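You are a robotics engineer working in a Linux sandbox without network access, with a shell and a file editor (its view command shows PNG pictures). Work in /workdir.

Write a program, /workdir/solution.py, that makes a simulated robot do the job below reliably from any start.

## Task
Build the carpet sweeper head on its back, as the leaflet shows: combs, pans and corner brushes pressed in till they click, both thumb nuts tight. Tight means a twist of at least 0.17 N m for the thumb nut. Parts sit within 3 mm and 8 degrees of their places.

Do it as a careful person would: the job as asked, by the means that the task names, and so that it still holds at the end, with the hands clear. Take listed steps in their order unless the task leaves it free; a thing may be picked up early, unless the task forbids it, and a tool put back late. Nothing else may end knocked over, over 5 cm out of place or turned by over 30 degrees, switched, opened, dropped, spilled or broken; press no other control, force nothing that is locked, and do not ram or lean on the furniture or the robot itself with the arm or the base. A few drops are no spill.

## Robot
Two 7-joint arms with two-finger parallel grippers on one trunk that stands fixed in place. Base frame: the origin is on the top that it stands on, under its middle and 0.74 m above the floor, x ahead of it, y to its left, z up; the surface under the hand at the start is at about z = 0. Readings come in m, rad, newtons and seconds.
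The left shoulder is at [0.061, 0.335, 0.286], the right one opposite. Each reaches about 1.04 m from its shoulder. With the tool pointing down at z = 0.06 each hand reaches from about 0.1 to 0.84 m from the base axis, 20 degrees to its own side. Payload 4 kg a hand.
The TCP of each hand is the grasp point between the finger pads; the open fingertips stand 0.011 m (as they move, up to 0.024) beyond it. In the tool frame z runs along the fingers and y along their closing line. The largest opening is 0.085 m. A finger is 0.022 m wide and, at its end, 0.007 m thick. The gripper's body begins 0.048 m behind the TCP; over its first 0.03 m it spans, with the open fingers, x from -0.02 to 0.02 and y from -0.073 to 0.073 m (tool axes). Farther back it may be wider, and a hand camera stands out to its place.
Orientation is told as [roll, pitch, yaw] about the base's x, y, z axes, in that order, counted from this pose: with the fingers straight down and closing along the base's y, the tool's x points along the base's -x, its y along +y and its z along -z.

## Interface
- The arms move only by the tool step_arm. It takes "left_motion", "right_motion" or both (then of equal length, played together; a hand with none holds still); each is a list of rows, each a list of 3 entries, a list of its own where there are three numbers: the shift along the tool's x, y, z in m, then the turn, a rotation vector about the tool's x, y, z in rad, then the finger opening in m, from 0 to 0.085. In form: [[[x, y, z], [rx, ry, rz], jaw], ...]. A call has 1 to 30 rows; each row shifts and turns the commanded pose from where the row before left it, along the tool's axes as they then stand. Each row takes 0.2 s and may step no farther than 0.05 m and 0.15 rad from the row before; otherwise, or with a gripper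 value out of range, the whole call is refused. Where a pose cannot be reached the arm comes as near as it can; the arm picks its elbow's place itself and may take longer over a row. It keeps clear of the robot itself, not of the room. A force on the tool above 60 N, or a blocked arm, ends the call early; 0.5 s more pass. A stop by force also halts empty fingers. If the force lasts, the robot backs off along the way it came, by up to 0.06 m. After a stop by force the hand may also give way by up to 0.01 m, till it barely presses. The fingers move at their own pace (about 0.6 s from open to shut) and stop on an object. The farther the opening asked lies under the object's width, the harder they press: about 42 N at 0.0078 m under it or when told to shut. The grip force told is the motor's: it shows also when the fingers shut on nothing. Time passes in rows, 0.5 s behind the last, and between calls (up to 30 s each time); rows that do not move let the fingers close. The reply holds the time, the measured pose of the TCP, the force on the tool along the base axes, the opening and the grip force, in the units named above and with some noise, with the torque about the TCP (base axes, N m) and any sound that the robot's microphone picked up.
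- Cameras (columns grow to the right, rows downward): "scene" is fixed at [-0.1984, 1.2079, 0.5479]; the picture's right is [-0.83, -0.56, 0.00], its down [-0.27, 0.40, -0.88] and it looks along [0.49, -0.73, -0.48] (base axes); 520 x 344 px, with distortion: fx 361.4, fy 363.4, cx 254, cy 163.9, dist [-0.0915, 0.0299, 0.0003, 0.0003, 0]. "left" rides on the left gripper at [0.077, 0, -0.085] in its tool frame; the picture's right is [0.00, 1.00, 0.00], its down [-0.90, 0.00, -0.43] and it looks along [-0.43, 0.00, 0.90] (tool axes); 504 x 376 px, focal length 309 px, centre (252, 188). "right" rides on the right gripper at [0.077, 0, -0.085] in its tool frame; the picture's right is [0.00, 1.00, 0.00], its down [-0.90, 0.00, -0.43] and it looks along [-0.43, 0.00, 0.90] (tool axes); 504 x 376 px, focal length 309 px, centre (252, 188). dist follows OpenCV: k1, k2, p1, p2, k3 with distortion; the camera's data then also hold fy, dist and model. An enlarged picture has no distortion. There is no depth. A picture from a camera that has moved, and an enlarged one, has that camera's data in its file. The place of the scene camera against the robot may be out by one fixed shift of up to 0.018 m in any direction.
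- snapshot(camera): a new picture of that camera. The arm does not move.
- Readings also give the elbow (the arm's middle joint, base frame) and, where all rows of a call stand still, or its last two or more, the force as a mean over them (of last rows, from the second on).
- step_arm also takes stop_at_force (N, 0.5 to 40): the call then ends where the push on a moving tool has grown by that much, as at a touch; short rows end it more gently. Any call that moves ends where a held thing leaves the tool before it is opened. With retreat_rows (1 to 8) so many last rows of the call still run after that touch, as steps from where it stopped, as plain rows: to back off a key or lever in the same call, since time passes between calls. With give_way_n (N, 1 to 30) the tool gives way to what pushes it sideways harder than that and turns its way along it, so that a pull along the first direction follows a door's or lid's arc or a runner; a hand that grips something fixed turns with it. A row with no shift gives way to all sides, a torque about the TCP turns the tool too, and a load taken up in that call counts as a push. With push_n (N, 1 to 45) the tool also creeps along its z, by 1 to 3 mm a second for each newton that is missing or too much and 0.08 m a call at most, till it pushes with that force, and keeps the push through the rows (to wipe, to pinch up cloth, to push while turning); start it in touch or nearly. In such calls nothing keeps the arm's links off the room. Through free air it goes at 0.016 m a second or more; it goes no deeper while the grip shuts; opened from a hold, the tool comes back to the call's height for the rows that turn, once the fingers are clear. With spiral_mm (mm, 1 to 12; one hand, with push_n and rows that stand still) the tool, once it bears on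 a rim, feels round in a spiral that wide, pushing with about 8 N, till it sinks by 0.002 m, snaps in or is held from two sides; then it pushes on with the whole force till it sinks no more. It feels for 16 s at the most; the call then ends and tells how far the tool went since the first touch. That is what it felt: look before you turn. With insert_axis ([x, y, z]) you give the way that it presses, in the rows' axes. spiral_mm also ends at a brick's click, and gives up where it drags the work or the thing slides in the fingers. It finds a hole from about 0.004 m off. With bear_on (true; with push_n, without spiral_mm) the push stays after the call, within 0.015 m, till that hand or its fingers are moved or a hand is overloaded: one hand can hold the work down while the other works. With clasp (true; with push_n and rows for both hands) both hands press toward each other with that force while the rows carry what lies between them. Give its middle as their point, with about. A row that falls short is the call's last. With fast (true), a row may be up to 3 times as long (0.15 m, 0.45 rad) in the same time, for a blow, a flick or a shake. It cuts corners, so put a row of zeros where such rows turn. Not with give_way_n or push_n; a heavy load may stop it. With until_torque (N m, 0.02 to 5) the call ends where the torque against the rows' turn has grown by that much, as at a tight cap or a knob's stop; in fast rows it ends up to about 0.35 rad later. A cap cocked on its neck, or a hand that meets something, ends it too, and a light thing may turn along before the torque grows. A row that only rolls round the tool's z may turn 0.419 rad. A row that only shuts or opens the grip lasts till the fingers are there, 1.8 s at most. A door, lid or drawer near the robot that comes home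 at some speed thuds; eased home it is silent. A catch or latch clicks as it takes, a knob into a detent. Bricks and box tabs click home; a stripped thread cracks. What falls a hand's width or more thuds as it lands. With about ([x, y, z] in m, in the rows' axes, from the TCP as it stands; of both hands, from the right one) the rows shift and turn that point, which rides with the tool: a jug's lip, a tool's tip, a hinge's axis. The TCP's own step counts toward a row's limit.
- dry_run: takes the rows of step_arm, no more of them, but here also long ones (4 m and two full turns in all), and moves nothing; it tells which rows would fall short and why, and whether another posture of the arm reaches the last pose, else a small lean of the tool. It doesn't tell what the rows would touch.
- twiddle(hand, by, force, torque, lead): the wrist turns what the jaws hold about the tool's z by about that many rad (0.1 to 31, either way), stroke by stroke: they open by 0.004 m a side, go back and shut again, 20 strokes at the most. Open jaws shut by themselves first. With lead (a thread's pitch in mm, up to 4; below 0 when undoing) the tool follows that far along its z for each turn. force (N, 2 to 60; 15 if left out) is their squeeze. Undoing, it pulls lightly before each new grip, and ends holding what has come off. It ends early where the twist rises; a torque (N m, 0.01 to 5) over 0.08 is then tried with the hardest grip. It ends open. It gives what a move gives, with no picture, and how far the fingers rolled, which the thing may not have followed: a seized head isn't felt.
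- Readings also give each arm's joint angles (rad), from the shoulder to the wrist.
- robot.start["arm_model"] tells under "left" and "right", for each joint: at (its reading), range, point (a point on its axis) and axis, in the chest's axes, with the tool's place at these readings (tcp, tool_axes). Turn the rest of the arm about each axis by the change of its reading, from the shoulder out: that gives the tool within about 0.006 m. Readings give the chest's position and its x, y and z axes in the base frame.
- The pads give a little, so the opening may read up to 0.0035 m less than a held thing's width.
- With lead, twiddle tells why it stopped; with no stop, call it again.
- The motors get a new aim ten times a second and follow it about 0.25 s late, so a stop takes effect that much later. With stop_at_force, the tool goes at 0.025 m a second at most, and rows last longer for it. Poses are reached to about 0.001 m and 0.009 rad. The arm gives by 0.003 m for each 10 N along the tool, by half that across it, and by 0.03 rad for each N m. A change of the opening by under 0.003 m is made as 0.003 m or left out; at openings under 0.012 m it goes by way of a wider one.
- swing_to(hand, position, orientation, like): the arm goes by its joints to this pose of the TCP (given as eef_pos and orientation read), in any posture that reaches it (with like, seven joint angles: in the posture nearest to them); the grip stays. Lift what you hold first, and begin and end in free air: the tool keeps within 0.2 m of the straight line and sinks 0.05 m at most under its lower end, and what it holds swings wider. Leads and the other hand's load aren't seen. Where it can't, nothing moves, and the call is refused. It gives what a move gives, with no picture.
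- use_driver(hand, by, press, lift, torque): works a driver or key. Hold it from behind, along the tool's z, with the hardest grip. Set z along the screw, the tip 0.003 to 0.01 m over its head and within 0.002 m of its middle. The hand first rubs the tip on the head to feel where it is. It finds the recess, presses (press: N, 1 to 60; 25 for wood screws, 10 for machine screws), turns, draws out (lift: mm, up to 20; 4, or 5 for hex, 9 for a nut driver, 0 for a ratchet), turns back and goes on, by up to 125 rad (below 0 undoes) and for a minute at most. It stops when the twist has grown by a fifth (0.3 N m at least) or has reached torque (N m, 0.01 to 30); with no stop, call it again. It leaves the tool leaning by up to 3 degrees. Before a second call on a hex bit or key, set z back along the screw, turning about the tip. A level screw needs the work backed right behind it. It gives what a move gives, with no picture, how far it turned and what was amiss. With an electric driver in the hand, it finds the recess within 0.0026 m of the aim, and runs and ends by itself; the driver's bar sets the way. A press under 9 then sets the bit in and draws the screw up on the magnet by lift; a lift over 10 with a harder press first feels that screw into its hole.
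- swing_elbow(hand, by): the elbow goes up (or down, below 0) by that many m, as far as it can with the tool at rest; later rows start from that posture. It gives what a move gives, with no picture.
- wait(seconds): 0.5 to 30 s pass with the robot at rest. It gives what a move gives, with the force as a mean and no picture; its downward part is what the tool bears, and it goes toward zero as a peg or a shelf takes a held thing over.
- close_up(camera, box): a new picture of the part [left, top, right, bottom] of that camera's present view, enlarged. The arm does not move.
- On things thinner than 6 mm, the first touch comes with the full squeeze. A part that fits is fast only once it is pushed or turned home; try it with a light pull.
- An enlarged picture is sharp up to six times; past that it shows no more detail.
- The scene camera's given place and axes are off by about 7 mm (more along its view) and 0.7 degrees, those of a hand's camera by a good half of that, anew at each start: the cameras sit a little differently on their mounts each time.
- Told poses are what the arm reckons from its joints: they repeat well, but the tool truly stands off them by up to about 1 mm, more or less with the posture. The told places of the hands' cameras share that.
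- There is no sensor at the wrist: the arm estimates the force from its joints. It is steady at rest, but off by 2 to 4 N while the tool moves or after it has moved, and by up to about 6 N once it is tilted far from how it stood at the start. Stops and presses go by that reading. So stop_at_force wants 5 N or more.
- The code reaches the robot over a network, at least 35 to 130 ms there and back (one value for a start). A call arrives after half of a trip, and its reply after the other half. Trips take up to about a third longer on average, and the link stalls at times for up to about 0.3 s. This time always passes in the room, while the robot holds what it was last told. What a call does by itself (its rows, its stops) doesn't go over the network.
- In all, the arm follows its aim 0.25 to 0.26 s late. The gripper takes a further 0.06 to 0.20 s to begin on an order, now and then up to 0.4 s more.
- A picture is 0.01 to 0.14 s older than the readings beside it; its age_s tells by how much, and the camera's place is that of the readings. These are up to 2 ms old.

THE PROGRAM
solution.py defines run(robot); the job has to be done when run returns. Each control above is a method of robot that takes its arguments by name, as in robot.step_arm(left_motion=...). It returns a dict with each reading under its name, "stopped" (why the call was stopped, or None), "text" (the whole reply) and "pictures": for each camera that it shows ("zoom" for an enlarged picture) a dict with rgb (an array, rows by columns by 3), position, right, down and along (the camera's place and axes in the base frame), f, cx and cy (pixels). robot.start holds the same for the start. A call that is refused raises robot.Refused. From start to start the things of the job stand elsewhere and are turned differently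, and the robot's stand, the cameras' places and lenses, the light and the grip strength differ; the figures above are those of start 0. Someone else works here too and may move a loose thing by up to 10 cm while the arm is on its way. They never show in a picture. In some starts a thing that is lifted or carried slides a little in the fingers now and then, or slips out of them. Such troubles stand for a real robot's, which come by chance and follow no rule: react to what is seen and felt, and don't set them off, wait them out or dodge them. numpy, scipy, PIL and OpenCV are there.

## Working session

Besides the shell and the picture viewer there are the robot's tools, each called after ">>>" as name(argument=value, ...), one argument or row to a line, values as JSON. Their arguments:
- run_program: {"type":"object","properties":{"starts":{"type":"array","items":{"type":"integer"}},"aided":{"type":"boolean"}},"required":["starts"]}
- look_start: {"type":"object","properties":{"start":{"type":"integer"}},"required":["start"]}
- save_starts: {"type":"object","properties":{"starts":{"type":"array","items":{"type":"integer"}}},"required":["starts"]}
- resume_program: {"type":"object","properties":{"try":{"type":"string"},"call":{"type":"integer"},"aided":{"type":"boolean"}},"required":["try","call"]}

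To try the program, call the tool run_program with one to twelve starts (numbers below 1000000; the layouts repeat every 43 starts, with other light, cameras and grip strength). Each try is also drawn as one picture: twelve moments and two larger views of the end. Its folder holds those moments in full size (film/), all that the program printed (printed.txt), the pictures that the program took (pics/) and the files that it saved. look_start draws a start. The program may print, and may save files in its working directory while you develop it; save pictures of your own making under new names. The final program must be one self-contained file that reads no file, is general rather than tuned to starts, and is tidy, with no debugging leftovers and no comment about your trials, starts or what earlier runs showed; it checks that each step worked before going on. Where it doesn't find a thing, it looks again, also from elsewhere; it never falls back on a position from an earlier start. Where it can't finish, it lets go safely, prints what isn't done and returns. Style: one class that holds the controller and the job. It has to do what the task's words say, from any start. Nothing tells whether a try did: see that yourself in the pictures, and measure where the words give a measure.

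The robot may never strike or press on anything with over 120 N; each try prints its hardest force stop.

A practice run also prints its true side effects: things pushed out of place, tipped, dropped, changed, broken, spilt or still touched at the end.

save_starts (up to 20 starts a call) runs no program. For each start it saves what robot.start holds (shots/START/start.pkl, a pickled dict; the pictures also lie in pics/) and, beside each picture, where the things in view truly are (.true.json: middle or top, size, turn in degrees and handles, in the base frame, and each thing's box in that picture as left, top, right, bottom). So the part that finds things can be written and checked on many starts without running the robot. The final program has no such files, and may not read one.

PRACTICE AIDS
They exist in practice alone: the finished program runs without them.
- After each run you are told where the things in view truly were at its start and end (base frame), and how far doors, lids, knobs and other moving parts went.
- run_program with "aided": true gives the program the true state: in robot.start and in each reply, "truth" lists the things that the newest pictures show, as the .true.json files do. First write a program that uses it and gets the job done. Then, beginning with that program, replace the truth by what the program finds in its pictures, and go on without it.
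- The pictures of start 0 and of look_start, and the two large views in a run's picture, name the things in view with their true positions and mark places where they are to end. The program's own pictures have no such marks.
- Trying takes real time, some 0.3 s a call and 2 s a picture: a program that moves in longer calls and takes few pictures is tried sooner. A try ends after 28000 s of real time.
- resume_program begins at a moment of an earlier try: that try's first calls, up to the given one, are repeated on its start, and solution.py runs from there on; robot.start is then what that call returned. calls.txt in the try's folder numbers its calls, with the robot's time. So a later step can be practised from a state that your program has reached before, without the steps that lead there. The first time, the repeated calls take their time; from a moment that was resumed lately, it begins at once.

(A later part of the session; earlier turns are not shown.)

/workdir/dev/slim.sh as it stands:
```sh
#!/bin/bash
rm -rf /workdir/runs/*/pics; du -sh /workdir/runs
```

>>> run_program(
  starts=[4,5,7,12,14,15,16,17,18,19,20,22],
  aided=true,
)

```text
start 4: the program ran to its end; ended at 1442 s after 670 calls; force stops 0; side effects: none; picture: runs/024_start4/film.png
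truly, at the start (base frame, m): sweeper housing middle [0.268, 0.235, 0.03], turned -91.0 degrees; brush roller middle [0.078, 0.547, 0.028], turned -93.0 degrees; wheel guard middle [0.03, 0.18, 0.004], turned -169.0 degrees; brush roller middle [0.15, 0.543, 0.028], turned -93.0 degrees; wheel guard middle [0.205, -0.225, 0.004], turned -96.0 degrees; sweeper wheel middle [0.181, -0.098, 0.03], turned -92.0 degrees; sweeper wheel middle [0.178, -0.15, 0.03], turned -92.0 degrees; brush comb middle [0.394, 0.368, 0.019], turned -90.0 degrees; dust pan middle [0.274, 0.514, 0.02], turned -109.0 degrees; thumb nut middle [0.497, -0.086, 0.005], turned -113.0 degrees; brush comb middle [0.425, 0.088, 0.019], turned -89.0 degrees; dust pan middle [0.453, 0.586, 0.02], turned 123.0 degrees; thumb nut middle [0.547, -0.112, 0.005], turned 149.0 degrees; corner brush middle [0.372, -0.037, 0.01], turned -14.0 degrees; corner brush middle [0.362, -0.109, 0.01], turned 100.0 degrees; corner brush middle [0.429, -0.066, 0.01], turned -25.0 degrees
truly, at the end (base frame, m): sweeper housing middle [0.26, 0.233, 0.03], turned -91.0 degrees; brush roller middle [0.282, 0.233, 0.04], turned 89.0 degrees; wheel guard middle [0.26, 0.333, 0.048], turned 89.0 degrees; brush roller middle [0.237, 0.234, 0.04], turned 89.0 degrees; wheel guard middle [0.258, 0.134, 0.048], turned -91.0 degrees; sweeper wheel middle [0.209, 0.334, 0.04], turned -91.0 degrees; sweeper wheel middle [0.313, 0.333, 0.04], turned -91.0 degrees; sweeper wheel middle [0.31, 0.133, 0.04], turned -90.0 degrees; brush comb middle [0.307, 0.233, 0.023], turned 89.0 degrees; dust pan middle [0.184, 0.234, 0.024], turned -91.0 degrees; thumb nut middle [0.261, 0.333, 0.057], turned 100.0 degrees; brush comb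 middle [0.213, 0.234, 0.023], turned -90.0 degrees; dust pan middle [0.335, 0.233, 0.024], turned 89.0 degrees; thumb nut middle [0.259, 0.133, 0.057], turned -132.0 degrees; corner brush middle [0.338, 0.098, 0.054], turned -31.0 degrees; corner brush middle [0.341, 0.368, 0.054], turned -44.0 degrees
# The sweeper head is built.
 real 2265

start 5: the program ran to its end; ended at 2951 s after 1578 calls; force stops 0; side effects: none; picture: runs/024_start5/film.png
truly, at the start (base frame, m): sweeper housing middle [0.284, 0.184, 0.03], turned -89.0 degrees; brush roller middle [0.137, 0.486, 0.028], turned -72.0 degrees; wheel guard middle [0.09, 0.163, 0.004], turned -139.0 degrees; brush roller middle [0.206, 0.508, 0.028], turned -72.0 degrees; wheel guard middle [0.388, -0.06, 0.004], turned 97.0 degrees; sweeper wheel middle [0.222, -0.004, 0.03], turned -96.0 degrees; sweeper wheel middle [0.217, -0.056, 0.03], turned -96.0 degrees; sweeper wheel middle [0.211, -0.108, 0.03], turned -96.0 degrees; sweeper wheel middle [0.205, -0.159, 0.03], turned -96.0 degrees; brush comb middle [0.418, 0.314, 0.019], turned -92.0 degrees; dust pan middle [0.328, 0.461, 0.02], turned -80.0 degrees; brush comb middle [0.412, 0.073, 0.019], turned -90.0 degrees; dust pan middle [0.486, 0.534, 0.02], turned 158.0 degrees; thumb nut middle [0.526, -0.116, 0.005], turned 34.0 degrees; corner brush middle [0.188, -0.233, 0.01], turned -122.0 degrees; corner brush middle [0.249, -0.215, 0.01], turned -155.0 degrees
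truly, at the end (base frame, m): sweeper housing middle [0.28, 0.183, 0.03], turned -89.0 degrees; brush roller middle [0.302, 0.184, 0.04], turned 91.0 degrees; wheel guard middle [0.282, 0.083, 0.048], turned 91.0 degrees; brush roller middle [0.257, 0.184, 0.04], turned 91.0 degrees; wheel guard middle [0.278, 0.284, 0.048], turned 91.0 degrees; sweeper wheel middle [0.229, 0.082, 0.04], turned -89.0 degrees; sweeper wheel middle [0.226, 0.282, 0.04], turned -89.0 degrees; sweeper wheel middle [0.33, 0.284, 0.04], turned -89.0 degrees; sweeper wheel middle [0.333, 0.085, 0.04], turned -89.0 degrees; brush comb middle [0.327, 0.184, 0.023], turned 91.0 degrees; dust pan middle [0.204, 0.182, 0.024], turned -89.0 degrees; thumb nut middle [0.282, 0.083, 0.057], turned 99.0 degrees; brush comb middle [0.233, 0.183, 0.023], turned -89.0 degrees; dust pan middle [0.356, 0.185, 0.024], turned 91.0 degrees; thumb nut middle [0.278, 0.283, 0.057], turned -94.0 degrees; corner brush middle [0.357, 0.32, 0.054], turned -176.0 degrees
# Trouble: the brush gets no nearer to its seat.
# Trouble: the brush gets no nearer to its seat.
# Trouble: the brush gets no nearer to its seat.
# Trouble: the brush gets no nearer to its seat.
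# Trouble: the brush gets no nearer to its seat.
# Not done: 1 x brush.
 real 3897

start 7: the program ran to its end; ended at 1525 s after 716 calls; force stops 0; side effects: none; picture: runs/024_start7/film.png
truly, at the start (base frame, m): sweeper housing middle [0.265, 0.274, 0.03], turned 87.0 degrees; brush roller middle [0.146, 0.557, 0.028], turned -75.0 degrees; wheel guard middle [0.449, -0.004, 0.004], turned -99.0 degrees; brush roller middle [0.216, 0.575, 0.028], turned -75.0 degrees; wheel guard middle [0.325, -0.076, 0.004], turned -177.0 degrees; sweeper wheel middle [0.229, 0.038, 0.03], turned -86.0 degrees; sweeper wheel middle [0.233, -0.013, 0.03], turned -86.0 degrees; sweeper wheel middle [0.236, -0.065, 0.03], turned -86.0 degrees; sweeper wheel middle [0.239, -0.117, 0.03], turned -86.0 degrees; brush comb middle [0.44, 0.426, 0.005], turned 73.0 degrees; dust pan middle [0.343, 0.639, 0.02], turned 92.0 degrees; thumb nut middle [0.55, -0.127, 0.005], turned -35.0 degrees; brush comb middle [0.407, 0.172, 0.019], turned -86.0 degrees; dust pan middle [0.554, 0.631, 0.02], turned -96.0 degrees; thumb nut middle [0.062, -0.087, 0.005], turned 169.0 degrees; corner brush middle [0.082, 0.084, 0.01], turned -154.0 degrees
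truly, at the end (base frame, m): sweeper housing middle [0.292, 0.281, 0.03], turned 85.0 degrees; brush roller middle [0.314, 0.279, 0.04], turned 85.0 degrees; wheel guard middle [0.283, 0.181, 0.048], turned -94.0 degrees; brush roller middle [0.269, 0.283, 0.04], turned 85.0 degrees; wheel guard middle [0.3, 0.38, 0.048], turned -95.0 degrees; sweeper wheel middle [0.335, 0.177, 0.04], turned -94.0 degrees; sweeper wheel middle [0.232, 0.186, 0.04], turned -95.0 degrees; sweeper wheel middle [0.248, 0.384, 0.04], turned -95.0 degrees; sweeper wheel middle [0.352, 0.376, 0.04], turned -95.0 degrees; brush comb middle [0.245, 0.285, 0.023], turned 86.0 degrees; dust pan middle [0.216, 0.287, 0.024], turned 85.0 degrees; thumb nut middle [0.3, 0.381, 0.057], turned -167.0 degrees; brush comb middle [0.338, 0.277, 0.023], turned -95.0 degrees; dust pan middle [0.367, 0.275, 0.024], turned -95.0 degrees; thumb nut middle [0.284, 0.181, 0.057], turned -127.0 degrees; corner brush middle [0.223, 0.422, 0.054], turned -77.0 degrees
# The sweeper head is built.
 real 2423

start 12: the program ran to its end; ended at 1406 s after 704 calls; force stops 0; side effects: none; picture: runs/024_start12/film.png
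truly, at the start (base frame, m): sweeper housing middle [0.283, 0.15, 0.03], turned -80.0 degrees; brush roller middle [0.188, 0.479, 0.028], turned -94.0 degrees; wheel guard middle [0.387, -0.079, 0.004], turned -90.0 degrees; brush roller middle [0.26, 0.474, 0.028], turned -94.0 degrees; wheel guard middle [0.497, -0.15, 0.004], turned -93.0 degrees; sweeper wheel middle [0.219, -0.081, 0.03], turned -88.0 degrees; sweeper wheel middle [0.221, -0.133, 0.03], turned -88.0 degrees; sweeper wheel middle [0.223, -0.185, 0.03], turned -88.0 degrees; brush comb middle [0.453, 0.25, 0.019], turned -74.0 degrees; dust pan middle [0.382, 0.485, 0.02], turned -88.0 degrees; thumb nut middle [0.381, -0.33, 0.005], turned -151.0 degrees; brush comb middle [0.466, 0.059, 0.005], turned 77.0 degrees; dust pan middle [0.513, 0.492, 0.02], turned 76.0 degrees; thumb nut middle [0.512, -0.269, 0.005], turned 107.0 degrees; corner brush middle [0.337, -0.266, 0.01], turned 98.0 degrees; corner brush middle [0.36, -0.174, 0.01], turned -157.0 degrees
truly, at the end (base frame, m): sweeper housing middle [0.275, 0.153, 0.03], turned -81.0 degrees; brush roller middle [0.298, 0.157, 0.04], turned 99.0 degrees; wheel guard middle [0.292, 0.054, 0.048], turned -80.0 degrees; brush roller middle [0.253, 0.149, 0.04], turned 99.0 degrees; wheel guard middle [0.26, 0.251, 0.048], turned -81.0 degrees; sweeper wheel middle [0.208, 0.243, 0.04], turned -81.0 degrees; sweeper wheel middle [0.31, 0.26, 0.04], turned -81.0 degrees; sweeper wheel middle [0.24, 0.045, 0.04], turned -81.0 degrees; sweeper wheel middle [0.343, 0.063, 0.04], turned -81.0 degrees; brush comb middle [0.322, 0.161, 0.023], turned -81.0 degrees; dust pan middle [0.35, 0.165, 0.024], turned -81.0 degrees; thumb nut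 middle [0.259, 0.252, 0.057], turned 39.0 degrees; brush comb middle [0.229, 0.145, 0.023], turned 99.0 degrees; dust pan middle [0.201, 0.141, 0.024], turned 99.0 degrees; thumb nut middle [0.292, 0.054, 0.057], turned -10.0 degrees; corner brush middle [0.333, 0.299, 0.054], turned 131.0 degrees
# The sweeper head is built.
 real 2189

start 14: the program ran to its end; ended at 1356 s after 658 calls; force stops 0; side effects: none; picture: runs/024_start14/film.png
truly, at the start (base frame, m): sweeper housing middle [0.3, -0.318, 0.03], turned -89.0 degrees; brush roller middle [0.211, -0.045, 0.028], turned -101.0 degrees; wheel guard middle [0.132, -0.801, 0.004], turned 84.0 degrees; brush roller middle [0.282, -0.058, 0.028], turned -101.0 degrees; wheel guard middle [0.358, -0.619, 0.004], turned 49.0 degrees; sweeper wheel middle [0.241, -0.562, 0.03], turned -90.0 degrees; sweeper wheel middle [0.241, -0.614, 0.03], turned -90.0 degrees; sweeper wheel middle [0.241, -0.666, 0.03], turned -90.0 degrees; sweeper wheel middle [0.24, -0.718, 0.03], turned -90.0 degrees; brush comb middle [0.43, -0.187, 0.019], turned -88.0 degrees; dust pan middle [0.362, -0.007, 0.02], turned -87.0 degrees; thumb nut middle [0.401, -0.5, 0.005], turned 89.0 degrees; brush comb middle [0.457, -0.464, 0.019], turned -87.0 degrees; dust pan middle [0.467, 0.028, 0.02], turned -94.0 degrees; thumb nut middle [0.499, -0.592, 0.005], turned -109.0 degrees; corner brush middle [0.158, -0.557, 0.01], turned 90.0 degrees
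truly, at the end (base frame, m): sweeper housing middle [0.297, -0.316, 0.03], turned -89.0 degrees; brush roller middle [0.274, -0.317, 0.04], turned -89.0 degrees; wheel guard middle [0.296, -0.216, 0.048], turned 91.0 degrees; brush roller middle [0.319, -0.316, 0.04], turned -89.0 degrees; wheel guard middle [0.297, -0.416, 0.048], turned 90.0 degrees; sweeper wheel middle [0.244, -0.216, 0.04], turned -89.0 degrees; sweeper wheel middle [0.246, -0.416, 0.04], turned -89.0 degrees; sweeper wheel middle [0.347, -0.216, 0.04], turned -89.0 degrees; sweeper wheel middle [0.35, -0.415, 0.04], turned -89.0 degrees; brush comb middle [0.25, -0.316, 0.023], turned -89.0 degrees; dust pan middle [0.372, -0.315, 0.024], turned -89.0 degrees; thumb nut middle [0.298, -0.416, 0.057], turned -118.0 degrees; brush comb middle [0.344, -0.315, 0.023], turned 91.0 degrees; dust pan middle [0.221, -0.317, 0.024], turned -89.0 degrees; thumb nut middle [0.296, -0.216, 0.057], turned 121.0 degrees; corner brush middle [0.215, -0.182, 0.054], turned -60.0 degrees
# Trouble: the brush is not seen as it was gripped.
# The sweeper head is built.
 real 2150

start 15: the program ran to its end; ended at 1475 s after 705 calls; force stops 0; side effects: none; picture: runs/024_start15/film.png
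truly, at the start (base frame, m): sweeper housing middle [0.316, 0.23, 0.03], turned -91.0 degrees; brush roller middle [0.145, 0.533, 0.028], turned -58.0 degrees; wheel guard middle [0.411, 0.017, 0.004], turned 78.0 degrees; brush roller middle [0.206, 0.571, 0.028], turned -58.0 degrees; wheel guard middle [0.396, -0.087, 0.004], turned -91.0 degrees; sweeper wheel middle [0.154, 0.015, 0.03], turned -60.0 degrees; sweeper wheel middle [0.18, -0.03, 0.03], turned -60.0 degrees; sweeper wheel middle [0.206, -0.075, 0.03], turned -60.0 degrees; sweeper wheel middle [0.231, -0.12, 0.03], turned -60.0 degrees; brush comb middle [0.451, 0.34, 0.019], turned -83.0 degrees; dust pan middle [0.356, 0.528, 0.02], turned -124.0 degrees; thumb nut middle [0.31, -0.148, 0.005], turned -132.0 degrees; brush comb middle [0.462, 0.151, 0.019], turned -86.0 degrees; dust pan middle [0.52, 0.609, 0.02], turned 126.0 degrees; thumb nut middle [0.638, -0.024, 0.005], turned -8.0 degrees; corner brush middle [0.119, 0.171, 0.01], turned -113.0 degrees
truly, at the end (base frame, m): sweeper housing middle [0.311, 0.236, 0.03], turned -91.0 degrees; brush roller middle [0.334, 0.236, 0.04], turned 89.0 degrees; wheel guard middle [0.312, 0.336, 0.048], turned 89.0 degrees; brush roller middle [0.289, 0.237, 0.04], turned 89.0 degrees; wheel guard middle [0.31, 0.137, 0.048], turned -91.0 degrees; sweeper wheel middle [0.258, 0.137, 0.04], turned -91.0 degrees; sweeper wheel middle [0.26, 0.336, 0.04], turned -90.0 degrees; sweeper wheel middle [0.364, 0.335, 0.04], turned 89.0 degrees; sweeper wheel middle [0.361, 0.136, 0.04], turned 89.0 degrees; brush comb middle [0.358, 0.235, 0.023], turned -91.0 degrees; dust pan middle [0.235, 0.237, 0.024], turned -91.0 degrees; thumb nut middle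 [0.31, 0.136, 0.057], turned -39.0 degrees; brush comb middle [0.264, 0.237, 0.023], turned -91.0 degrees; dust pan middle [0.387, 0.235, 0.024], turned 89.0 degrees; thumb nut middle [0.312, 0.336, 0.057], turned -128.0 degrees; corner brush middle [0.229, 0.102, 0.054], turned -111.0 degrees
# Trouble: the brush is not in its place.
# FOUND brush v106-109 table zrow [0. 0. 1.] None
# The sweeper head is built.
 real 2451

start 16: the program ran to its end; ended at 3874 s after 934 calls; force stops 0; side effects: none; picture: runs/024_start16/film.png
truly, at the start (base frame, m): sweeper housing middle [0.297, 0.142, 0.03], turned 99.0 degrees; brush roller middle [0.176, 0.483, 0.028], turned -107.0 degrees; wheel guard middle [0.39, -0.085, 0.004], turned -90.0 degrees; brush roller middle [0.245, 0.462, 0.028], turned -107.0 degrees; wheel guard middle [0.329, -0.201, 0.004], turned 176.0 degrees; sweeper wheel middle [0.213, -0.074, 0.03], turned -106.0 degrees; sweeper wheel middle [0.199, -0.124, 0.03], turned -106.0 degrees; sweeper wheel middle [0.185, -0.174, 0.03], turned -106.0 degrees; sweeper wheel middle [0.17, -0.224, 0.03], turned -106.0 degrees; brush comb middle [0.461, 0.266, 0.019], turned -91.0 degrees; dust pan middle [0.375, 0.417, 0.02], turned -93.0 degrees; thumb nut middle [0.307, -0.334, 0.005], turned -67.0 degrees; brush comb middle [0.459, 0.073, 0.019], turned -89.0 degrees; dust pan middle [0.49, 0.457, 0.02], turned 107.0 degrees; thumb nut middle [0.437, -0.25, 0.005], turned -63.0 degrees; corner brush middle [0.456, -0.149, 0.01], turned -17.0 degrees
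truly, at the end (base frame, m): sweeper housing middle [0.281, 0.145, 0.03], turned 90.0 degrees; brush roller middle [0.303, 0.145, 0.04], turned 90.0 degrees; wheel guard middle [0.28, 0.245, 0.048], turned -90.0 degrees; brush roller middle [0.258, 0.145, 0.04], turned 90.0 degrees; wheel guard middle [0.281, 0.045, 0.048], turned -90.0 degrees; sweeper wheel middle [0.228, 0.245, 0.04], turned -90.0 degrees; sweeper wheel middle [0.23, 0.045, 0.04], turned -91.0 degrees; sweeper wheel middle [0.332, 0.245, 0.04], turned -90.0 degrees; sweeper wheel middle [0.333, 0.045, 0.04], turned -90.0 degrees; brush comb middle [0.328, 0.145, 0.023], turned -90.0 degrees; dust pan middle [0.205, 0.144, 0.024], turned -90.0 degrees; thumb nut middle [0.205, 0.087, 0.013], turned 115.0 degrees; brush comb middle [0.234, 0.145, 0.023], turned -90.0 degrees; dust pan middle [0.357, 0.146, 0.024], turned 90.0 degrees; thumb nut middle [0.28, 0.245, 0.057], turned 156.0 degrees; corner brush middle [0.456, -0.149, 0.01], turned -17.0 degrees
# FOUND nut v136-139 housing zrow [-0. -0.  1.] ([1.0, -0.0, 1.0], 0.057, 180)
# Trouble: the right hand fell short.
# FOUND nut v143-146 prop zrow [-0.02  0.    1.  ] ([1.0, 0.0, -0.0], 0.057, 180)
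# Trouble: the housing is not in its place.
# FOUND housing v154-154 table zrow [0. 0. 1.] ([0.0, 0.0, 1.0], 0.03, 0)
# Not done: 1 x nut, 4 x brush.
 real 6124

start 17: the program ran to its end; ended at 1887 s after 863 calls; force stops 0; side effects: none; picture: runs/024_start17/film.png
truly, at the start (base frame, m): sweeper housing middle [0.274, 0.267, 0.03], turned -98.0 degrees; brush roller middle [0.283, 0.547, 0.028], turned -94.0 degrees; wheel guard middle [0.38, 0.008, 0.004], turned -95.0 degrees; brush roller middle [0.355, 0.543, 0.028], turned -94.0 degrees; wheel guard middle [0.407, -0.075, 0.004], turned -88.0 degrees; sweeper wheel middle [0.249, 0.002, 0.03], turned -91.0 degrees; sweeper wheel middle [0.248, -0.049, 0.03], turned -91.0 degrees; sweeper wheel middle [0.247, -0.101, 0.03], turned -91.0 degrees; sweeper wheel middle [0.245, -0.153, 0.03], turned -91.0 degrees; brush comb middle [0.462, 0.338, 0.019], turned -95.0 degrees; dust pan middle [0.528, 0.619, 0.02], turned -156.0 degrees; thumb nut middle [0.396, 0.072, 0.005], turned 131.0 degrees; brush comb middle [0.461, 0.151, 0.019], turned -85.0 degrees; dust pan middle [0.128, 0.574, 0.02], turned -48.0 degrees; thumb nut middle [0.364, -0.148, 0.005], turned 167.0 degrees; corner brush middle [0.315, 0.068, 0.01], turned -133.0 degrees
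truly, at the end (base frame, m): sweeper housing middle [0.286, 0.267, 0.03], turned -98.0 degrees; brush roller middle [0.308, 0.263, 0.04], turned 82.0 degrees; wheel guard middle [0.301, 0.366, 0.048], turned -98.0 degrees; brush roller middle [0.264, 0.27, 0.04], turned 82.0 degrees; wheel guard middle [0.272, 0.167, 0.048], turned -99.0 degrees; sweeper wheel middle [0.323, 0.16, 0.04], turned -98.0 degrees; sweeper wheel middle [0.22, 0.175, 0.04], turned -97.0 degrees; sweeper wheel middle [0.249, 0.374, 0.04], turned -98.0 degrees; sweeper wheel middle [0.351, 0.359, 0.04], turned -98.0 degrees; brush comb middle [0.332, 0.261, 0.023], turned -98.0 degrees; dust pan middle [0.361, 0.257, 0.024], turned 82.0 degrees; thumb nut middle [0.272, 0.168, 0.057], turned -155.0 degrees; brush comb middle [0.239, 0.274, 0.023], turned -98.0 degrees; dust pan middle [0.211, 0.278, 0.024], turned -98.0 degrees; thumb nut middle [0.3, 0.366, 0.057], turned 55.0 degrees; corner brush middle [0.346, 0.122, 0.054], turned -52.0 degrees
# FOUND nut v99-102 housing zrow [-0. -0.  1.] ([-1.0, -0.0, -1.0], 0.061, 0)
# Trouble: the right hand was stopped on its way.
# FOUND nut v106-109 housing zrow [-0. -0.  1.] ([-1.0, 1.0, 0.0], 0.058, 0)
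# Trouble: the right hand fell short.
# FOUND nut v113-116 housing zrow [ 0. -0.  1.] ([-1.0, -0.0, 0.0], 0.058, 0)
# The sweeper head is built.
 real 2768

start 18: the program ran to its end; ended at 1463 s after 705 calls; force stops 0; side effects: none; picture: runs/024_start18/film.png
truly, at the start (base frame, m): sweeper housing middle [0.308, 0.246, 0.03], turned -80.0 degrees; brush roller middle [0.115, 0.548, 0.028], turned -80.0 degrees; wheel guard middle [0.373, 0.004, 0.004], turned -86.0 degrees; brush roller middle [0.186, 0.561, 0.028], turned -80.0 degrees; wheel guard middle [0.385, -0.083, 0.004], turned -83.0 degrees; sweeper wheel middle [0.238, 0.038, 0.03], turned -91.0 degrees; sweeper wheel middle [0.237, -0.014, 0.03], turned -91.0 degrees; sweeper wheel middle [0.236, -0.066, 0.03], turned -91.0 degrees; sweeper wheel middle [0.234, -0.118, 0.03], turned -91.0 degrees; brush comb middle [0.464, 0.349, 0.019], turned -92.0 degrees; dust pan middle [0.276, 0.599, 0.02], turned -92.0 degrees; thumb nut middle [0.539, -0.106, 0.005], turned -8.0 degrees; brush comb middle [0.474, 0.141, 0.019], turned -89.0 degrees; dust pan middle [0.39, 0.54, 0.02], turned -91.0 degrees; thumb nut middle [0.309, -0.222, 0.005], turned 63.0 degrees; corner brush middle [0.385, -0.249, 0.01], turned -88.0 degrees
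truly, at the end (base frame, m): sweeper housing middle [0.301, 0.25, 0.03], turned -80.0 degrees; brush roller middle [0.323, 0.253, 0.04], turned 100.0 degrees; wheel guard middle [0.318, 0.151, 0.048], turned -81.0 degrees; brush roller middle [0.279, 0.246, 0.04], turned 100.0 degrees; wheel guard middle [0.285, 0.348, 0.048], turned -80.0 degrees; sweeper wheel middle [0.233, 0.34, 0.04], turned -80.0 degrees; sweeper wheel middle [0.267, 0.143, 0.04], turned -81.0 degrees; sweeper wheel middle [0.369, 0.16, 0.04], turned -80.0 degrees; sweeper wheel middle [0.335, 0.357, 0.04], turned -80.0 degrees; brush comb middle [0.348, 0.258, 0.023], turned -80.0 degrees; dust pan middle [0.227, 0.237, 0.024], turned -80.0 degrees; thumb nut middle [0.318, 0.151, 0.057], turned -150.0 degrees; brush comb middle [0.255, 0.242, 0.023], turned -80.0 degrees; dust pan middle [0.376, 0.263, 0.024], turned -80.0 degrees; thumb nut middle [0.284, 0.348, 0.057], turned -110.0 degrees; corner brush middle [0.403, 0.13, 0.054], turned -92.0 degrees
# The sweeper head is built.
 real 2281

start 19: the program ran to its end; ended at 1666 s after 781 calls; force stops 0; side effects: none; picture: runs/024_start19/film.png
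truly, at the start (base frame, m): sweeper housing middle [0.271, 0.139, 0.03], turned 179.0 degrees; brush roller middle [0.18, 0.435, 0.028], turned -86.0 degrees; wheel guard middle [0.395, -0.058, 0.004], turned -95.0 degrees; brush roller middle [0.252, 0.44, 0.028], turned -86.0 degrees; wheel guard middle [0.356, -0.127, 0.004], turned -81.0 degrees; sweeper wheel middle [0.13, -0.068, 0.03], turned -61.0 degrees; sweeper wheel middle [0.155, -0.114, 0.03], turned -61.0 degrees; sweeper wheel middle [0.18, -0.159, 0.03], turned -61.0 degrees; sweeper wheel middle [0.205, -0.205, 0.03], turned -61.0 degrees; brush comb middle [0.296, 0.304, 0.005], turned 176.0 degrees; dust pan middle [0.356, 0.443, 0.02], turned 109.0 degrees; thumb nut middle [0.264, -0.038, 0.005], turned 2.0 degrees; brush comb middle [0.466, 0.083, 0.019], turned -85.0 degrees; dust pan middle [0.531, 0.496, 0.02], turned -41.0 degrees; thumb nut middle [0.448, -0.195, 0.005], turned 135.0 degrees; corner brush middle [0.585, -0.098, 0.01], turned 141.0 degrees
truly, at the end (base frame, m): sweeper housing middle [0.263, 0.139, 0.03], turned -179.0 degrees; brush roller middle [0.264, 0.117, 0.04], turned -179.0 degrees; wheel guard middle [0.163, 0.138, 0.048], turned 0.0 degrees; sweeper wheel middle [0.163, 0.19, 0.04], turned 0.0 degrees; sweeper wheel middle [0.164, 0.086, 0.04], turned 1.0 degrees; dust pan middle [0.262, 0.215, 0.024], turned 1.0 degrees; brush comb middle [0.264, 0.092, 0.023], turned -179.0 degrees; dust pan middle [0.264, 0.063, 0.024], turned -179.0 degrees; thumb nut middle [0.163, 0.138, 0.057], turned 23.0 degrees; corner brush middle [0.127, 0.217, 0.054], turned -121.0 degrees; corner brush middle [0.129, 0.057, 0.054], turned -174.0 degrees; soap pump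 middle [0.345, 0.706, 0.062], turned -90.0 degrees; soap pump middle [0.345, 0.774, 0.062], turned -90.0 degrees; soap pump middle [0.413, 0.706, 0.062], turned -90.0 degrees; hand wash carton middle [0.333, -0.745, 0.05], turned -90.0 degrees; floor cleaner carton middle [0.333, -0.655, 0.05], turned -90.0 degrees
# Trouble: the wheel has slid too far in the fingers.
# Trouble: the brush is not seen as it was gripped.
# The sweeper head is built.
 real 2652

start 20: the program ran to its end; ended at 671 s after 536 calls; force stops 0; side effects: none; picture: runs/024_start20/film.png
truly, at the start (base frame, m): sweeper housing middle [0.312, 0.125, 0.03], turned -90.0 degrees; brush roller middle [0.174, 0.496, 0.028], turned -124.0 degrees; wheel guard middle [0.418, -0.155, 0.004], turned -5.0 degrees; brush roller middle [0.234, 0.456, 0.028], turned -124.0 degrees; wheel guard middle [0.518, -0.151, 0.004], turned 175.0 degrees; sweeper wheel middle [0.286, -0.097, 0.03], turned -85.0 degrees; sweeper wheel middle [0.291, -0.149, 0.03], turned -85.0 degrees; sweeper wheel middle [0.295, -0.201, 0.03], turned -85.0 degrees; sweeper wheel middle [0.298, -0.253, 0.03], turned -85.0 degrees; brush comb middle [0.471, 0.31, 0.019], turned -86.0 degrees; dust pan middle [0.528, 0.563, 0.02], turned -168.0 degrees; thumb nut middle [0.385, -0.288, 0.005], turned 33.0 degrees; brush comb middle [0.465, 0.049, 0.019], turned -95.0 degrees; dust pan middle [0.461, 0.488, 0.02], turned -2.0 degrees; thumb nut middle [0.215, -0.316, 0.005], turned -163.0 degrees; corner brush middle [0.173, 0.074, 0.01], turned 131.0 degrees
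truly, at the end (base frame, m): sweeper housing middle [0.31, 0.126, 0.03], turned -90.0 degrees; brush roller middle [0.332, 0.126, 0.04], turned 90.0 degrees; wheel guard middle [0.31, 0.225, 0.048], turned -90.0 degrees; brush roller middle [0.287, 0.125, 0.04], turned 90.0 degrees; wheel guard middle [0.311, 0.025, 0.048], turned -90.0 degrees; sweeper wheel middle [0.257, 0.225, 0.04], turned -90.0 degrees; sweeper wheel middle [0.361, 0.225, 0.04], turned -90.0 degrees; sweeper wheel middle [0.258, 0.025, 0.04], turned -90.0 degrees; sweeper wheel middle [0.362, 0.026, 0.04], turned -89.0 degrees; brush comb middle [0.357, 0.126, 0.023], turned -90.0 degrees; dust pan middle [0.234, 0.125, 0.024], turned 90.0 degrees; thumb nut middle [0.385, -0.288, 0.005], turned 33.0 degrees; brush comb middle [0.263, 0.125, 0.023], turned -90.0 degrees; dust pan middle [0.386, 0.126, 0.024], turned -90.0 degrees; thumb nut middle [0.215, -0.316, 0.005], turned -163.0 degrees; corner brush middle [0.173, 0.074, 0.01], turned 131.0 degrees
# Trouble: the left hand has no clear way.
# Trouble: the left hand has no clear way.
# Trouble: the left hand has no clear way.
# Trouble: the left hand has no clear way.
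# Trouble: the left hand has no clear way.
# Not done: 2 x nut, 4 x brush.
 real 1186

start 22: the program ran to its end; ended at 1519 s after 778 calls; force stops 0; side effects: none; picture: runs/024_start22/film.png
truly, at the start (base frame, m): sweeper housing middle [0.31, 0.2, 0.03], turned -90.0 degrees; brush roller middle [0.216, 0.513, 0.028], turned -97.0 degrees; wheel guard middle [0.401, -0.033, 0.004], turned -89.0 degrees; brush roller middle [0.287, 0.504, 0.028], turned -97.0 degrees; wheel guard middle [0.355, -0.086, 0.004], turned -93.0 degrees; sweeper wheel middle [0.137, 0.0, 0.03], turned -60.0 degrees; sweeper wheel middle [0.163, -0.045, 0.03], turned -60.0 degrees; sweeper wheel middle [0.189, -0.09, 0.03], turned -60.0 degrees; sweeper wheel middle [0.213, -0.136, 0.03], turned -60.0 degrees; brush comb middle [0.452, 0.306, 0.005], turned -103.0 degrees; dust pan middle [0.383, 0.518, 0.02], turned -83.0 degrees; thumb nut middle [0.467, -0.163, 0.005], turned -98.0 degrees; brush comb middle [0.475, 0.086, 0.019], turned -104.0 degrees; dust pan middle [0.519, 0.517, 0.02], turned -76.0 degrees; thumb nut middle [0.312, -0.188, 0.005], turned -67.0 degrees; corner brush middle [0.627, -0.065, 0.01], turned 147.0 degrees
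truly, at the end (base frame, m): sweeper housing middle [0.303, 0.203, 0.03], turned -90.0 degrees; brush roller middle [0.326, 0.203, 0.04], turned 89.0 degrees; wheel guard middle [0.305, 0.303, 0.048], turned -91.0 degrees; brush roller middle [0.281, 0.203, 0.04], turned 90.0 degrees; wheel guard middle [0.303, 0.103, 0.048], turned -90.0 degrees; sweeper wheel middle [0.252, 0.303, 0.04], turned -90.0 degrees; sweeper wheel middle [0.25, 0.103, 0.04], turned -90.0 degrees; sweeper wheel middle [0.355, 0.103, 0.04], turned 89.0 degrees; sweeper wheel middle [0.356, 0.302, 0.04], turned 89.0 degrees; brush comb middle [0.35, 0.202, 0.023], turned 90.0 degrees; dust pan middle [0.228, 0.203, 0.024], turned -91.0 degrees; thumb nut middle [0.304, 0.303, 0.057], turned 83.0 degrees; brush comb middle [0.256, 0.203, 0.023], turned -90.0 degrees; dust pan middle [0.379, 0.202, 0.024], turned -90.0 degrees; thumb nut middle [0.303, 0.103, 0.057], turned 118.0 degrees; corner brush middle [0.382, 0.067, 0.054], turned -153.0 degrees
# Trouble: the comb does not go into its seat.
# Trouble: the pan is not in its place.
# FOUND pan v37-40 table zrow [0. 0. 1.] ([0.0, -0.0, -0.0], 0.02, 0)
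# The sweeper head is built.
 real 2373
```

```bash
cd /workdir; bash dev/slim.sh; python3 dev/trs.py 024 | cut -c1-1100
```

```text
1.9G	/workdir/runs
== 024_start12
 ok ok ok miss34.5 miss38.7 ok ok ok ok ok ok ok ok ok ok ok ok ok ok ok
== 024_start14
 ok ok ok ok ok ok ok ok ok ok ok ok ok ok ok | v97 c548 brush is not seen as it was gripped ok ok ok
== 024_start15
 ok ok ok ok ok ok ok ok ok ok ok ok ok ok ok ok ok | v105 c656 brush is not in its place F[v106-109 table 1.00 ?] ok
== 024_start16
 ok ok ok ok ok ok ok ok miss2.9 ok ok ok ok ok ok | v89 c518 fingers did not shut on nut F[v90-93 table 1.00 e1 z5] miss-1.2 ok+ F[v101-118 housing 1.00 e2 z57] | v121 c718 left hand fell short F[v122-125 housing 1.00 e2 z57] | v128 c771 fingers did not shut on nut F[v129-132 housing 1.00 e1 z57]+ F[v136-139 housing 1.00 e1 z57] | v142 c880 right hand fell short F[v143-146 prop 1.00 e1 z57] | v153 c925 housing is not in its place F[v154-154 table 1.00 e1 z30] | v154 c934 Not done: 1 x nut, 4 x brush
== 024_start17
 ok ok ok ok ok ok ok ok ok | v62 c357 roller slipped out of left hand F[v63-67 prop -0.62 e1 z37] | v67 c377 roller is out of reach F[v68-71 prop -0.48 e0 z37] ok ok ok ok | v98 c553 right hand was stopped on its way F[v99-102 housing 1.00 e1 z61]+ F[v106-109 housing 1.00 e1 z58] | v112 c627 right hand fell short F[v113-116 housing 1.00 e1 z58] ok ok ok ok ok
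== 024_start18
 ok ok ok miss38.9 ok ok ok ok ok ok ok ok ok ok ok ok ok ok ok
== 024_start19
 ok ok miss7.4 ok ok ok ok ok | v55 c340 wheel has slid too far in fingers ok ok miss3.1 ok ok ok ok ok | v100 c639 brush is not seen as it was gripped ok ok ok ok
== 024_start20
 ok ok ok ok ok ok ok ok ok ok ok ok | v76 c452 left hand has no clear way++++++ | v76 c536 Not done: 2 x nut, 4 x brush
== 024_start22
 ok miss37.5 miss37.9 miss38.8 miss38.1 miss38.2 miss | v30 c158 comb does not go into its seat ok | v36 c210 pan is not in its place F[v37-40 table 1.00 e0 z20] ok ok ok ok ok ok ok ok ok ok ok ok ok ok ok ok
== 024_start4
 ok ok ok ok ok ok ok ok ok ok ok ok ok ok ok ok ok ok
== 024_start5
 ok ok ok | v26 c160 pan slipped out of left hand F[v27-30 table 1.00 e0 z20] ok ok ok ok ok ok ok ok ok ok ok ok | v102 c602 brush is not in its place F[v103-106 table 1.00 e1 z10] | v111 c638 brush has slid too far in fingers | v112 c652 brush is not in its place F[v113-116 table 0.00 e0 z14] ok ok | v144 c857 brush gets no nearer to its seat++++++ | v252 c1578 Not done: 1 x brush
== 024_start7
 ok ok ok ok ok ok ok ok ok ok ok ok ok ok ok ok ok ok
```

```bash
cd /workdir; cat dev/brief.py; awk '/^c4[4-6][0-9]/,/^c470/' runs/024_start20/log.txt | cut -c1-330 | head -50
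```

```text
import sys,re,glob
d=sorted(glob.glob(f'/workdir/runs/*_start{sys.argv[1]}'))[-1] if '_' not in sys.argv[1] else '/workdir/runs/'+sys.argv[1]
a=int(sys.argv[2]) if len(sys.argv)>2 else 0; b=int(sys.argv[3]) if len(sys.argv)>3 else 10**6; c=0
for l in open(d+'/log.txt'):
    m=re.match(r'c(\d+)',l); c=int(m[1]) if m else c
    if not a<=c<=b: continue
    l=l.rstrip().replace("the force on the tool changed by as much as was asked; the commanded pose now lies on the row's line, as far along as the tool got","TOUCH").replace('stopped in row','row').replace(' (left hand)','').replace(' (right hand)','').replace('; the commanded pose is now the measured one','')
    l=re.sub(r' +',' ',l)
    if len(sys.argv)>4 and not re.search(sys.argv[4],l): continue
    print(l[:400] if m or l[:1]=='#' else f'  {l[:200]}')
c440 dry travel/clear_path/in_reach left hand would fall short: row 14, 15, 16 (row 14: the arm would meet the other arm; short by 0.077 m and 0.087 rad; another posture of the arm reaches the last pose)
c441 dry travel/clear_path/in_reach left hand would fall short: row 14, 15, 16 (row 14: the arm would meet the other arm; short by 0.056 m and 0.052 rad; another posture of the arm reaches the last pose)
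c442 dry travel/clear_path/in_reach left hand would fall short: row 16, 17, 18 (row 16: the arm would meet the other arm; short by 0.084 m and 0.105 rad; another posture of the arm reaches the last pose)
c443 dry travel/clear_path/in_reach left hand would fall short: row 13, 14, 15, 16 (row 13: the arm would meet the other arm; short by 0.074 m and 0.105 rad; another posture of the arm reaches the last pose)
c444 dry travel/clear_path/in_reach left hand would fall short: row 15, 16, 17 (row 15: the arm would meet the other arm; short by 0.029 m and 0.035 rad; another posture of the arm reaches the last pose)
c445 t645 l take/travel/unfold n1 [153.  705.  420.7] F [1.2, 0.4, -2.2] o84.7 g0 
c446 t648 l take/travel/unfold n0 [185.  706.9 420.1] F [-1.2, 0.2, 0.0] o84.7 g0 
c447 dry travel/clear_path/in_reach left hand would fall short: row 13, 14, 15, 16 (row 13: the arm would meet the other arm; short by 0.035 m and 0.052 rad; another posture of the arm reaches the last pose)
c448 dry travel/clear_path/in_reach left hand would fall short: row 14, 15, 16 (row 14: the arm would meet the other arm; short by 0.077 m and 0.087 rad; another posture of the arm reaches the last pose)
c449 dry travel/clear_path/in_reach left hand would fall short: row 14, 15, 16 (row 14: the arm would meet the other arm; short by 0.056 m and 0.052 rad; another posture of the arm reaches the last pose)
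c450 dry travel/clear_path/in_reach left hand would fall short: row 15, 16, 17, 18 (row 15: the arm would meet the other arm; short by 0.035 m and 0.052 rad; another posture of the arm reaches the last pose)
c451 dry travel/clear_path/in_reach left hand would fall short: row 13, 14, 15, 16 (row 13: the arm would meet the other arm; short by 0.075 m and 0.105 rad; another posture of the arm reaches the last pose)
c452 dry travel/clear_path/in_reach left hand would fall short: row 15, 16, 17 (row 15: the arm would meet the other arm; short by 0.028 m and 0.035 rad; another posture of the arm reaches the last pose)
# Trouble: the left hand has no clear way.
c453 dry travel/clear_path/in_reach left hand would fall short: row 13, 14, 15, 16 (row 13: the arm would meet the other arm; short by 0.035 m and 0.07 rad; another posture of the arm reaches the last pose)
c454 dry travel/clear_path/in_reach left hand would fall short: row 14, 15, 16 (row 14: the arm would meet the other arm; short by 0.077 m and 0.122 rad; another posture of the arm reaches the last pose)
c455 dry travel/clear_path/in_reach left hand would fall short: row 14, 15, 16 (row 14: the arm would meet the other arm; short by 0.055 m and 0.052 rad; another posture of the arm reaches the last pose)
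c456 dry travel/clear_path/in_reach left hand would fall short: row 15, 16, 17, 18 (row 15: the arm would meet the other arm; short by 0.035 m and 0.07 rad; another posture of the arm reaches the last pose)
c457 dry travel/clear_path/in_reach left hand would fall short: row 13, 14, 15, 16 (row 13: the arm would meet the other arm; short by 0.075 m and 0.122 rad; another posture of the arm reaches the last pose)
c458 dry travel/clear_path/in_reach left hand would fall short: row 15, 16, 17 (row 15: the arm would meet the other arm; short by 0.028 m and 0.052 rad; another posture of the arm reaches the last pose)
c459 t651 l take/travel/unfold n1 [155.2 706.4 420.5] F [-0.6, -1.6, -0.2] o84.7 g0 
c460 t652 l take/travel/unfold n0 [184.8 707.2 420.3] F [-1.5, 0.5, -2.7] o84.7 g0 
c461 dry travel/clear_path/in_reach left hand would fall short: row 13, 14, 15, 16 (row 13: the arm would meet the other arm; short by 0.035 m and 0.07 rad; another posture of the arm reaches the last pose)
c462 dry travel/clear_path/in_reach left hand would fall short: row 14, 15, 16 (row 14: the arm would meet the other arm; short by 0.077 m and 0.122 rad; another posture of the arm reaches the last pose)
c463 dry travel/clear_path/in_reach left hand would fall short: row 14, 15, 16 (row 14: the arm would meet the other arm; short by 0.055 m and 0.052 rad; another posture of the arm reaches the last pose)
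c464 dry travel/clear_path/in_reach left hand would fall short: row 15, 16, 17, 18 (row 15: the arm would meet the other arm; short by 0.035 m and 0.07 rad; another posture of the arm reaches the last pose)
c465 dry travel/clear_path/in_reach left hand would fall short: row 13, 14, 15, 16 (row 13: the arm would meet the other arm; short by 0.076 m and 0.14 rad; another posture of the arm reaches the last pose)
c466 dry travel/clear_path/in_reach left hand would fall short: row 15, 16, 17 (row 15: the arm would meet the other arm; short by 0.028 m and 0.052 rad; another posture of the arm reaches the last pose)
# Trouble: the left hand has no clear way.
c467 dry travel/clear_path/in_reach left hand would fall short: row 13, 14, 15, 16 (row 13: the arm would meet the other arm; short by 0.035 m and 0.052 rad; another posture of the arm reaches the last pose)
c468 dry travel/clear_path/in_reach left hand would fall short: row 14, 15, 16 (row 14: the arm would meet the other arm; short by 0.077 m and 0.105 rad; another posture of the arm reaches the last pose)
c469 dry travel/clear_path/in_reach left hand would fall short: row 14, 15, 16 (row 14: the arm would meet the other arm; short by 0.056 m and 0.052 rad; another posture of the arm reaches the last pose)
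c470 dry travel/clear_path/in_reach left hand would fall short: row 15, 16, 17, 18 (row 15: the arm would meet the other arm; short by 0.035 m and 0.052 rad; another posture of the arm reaches the last pose)
```

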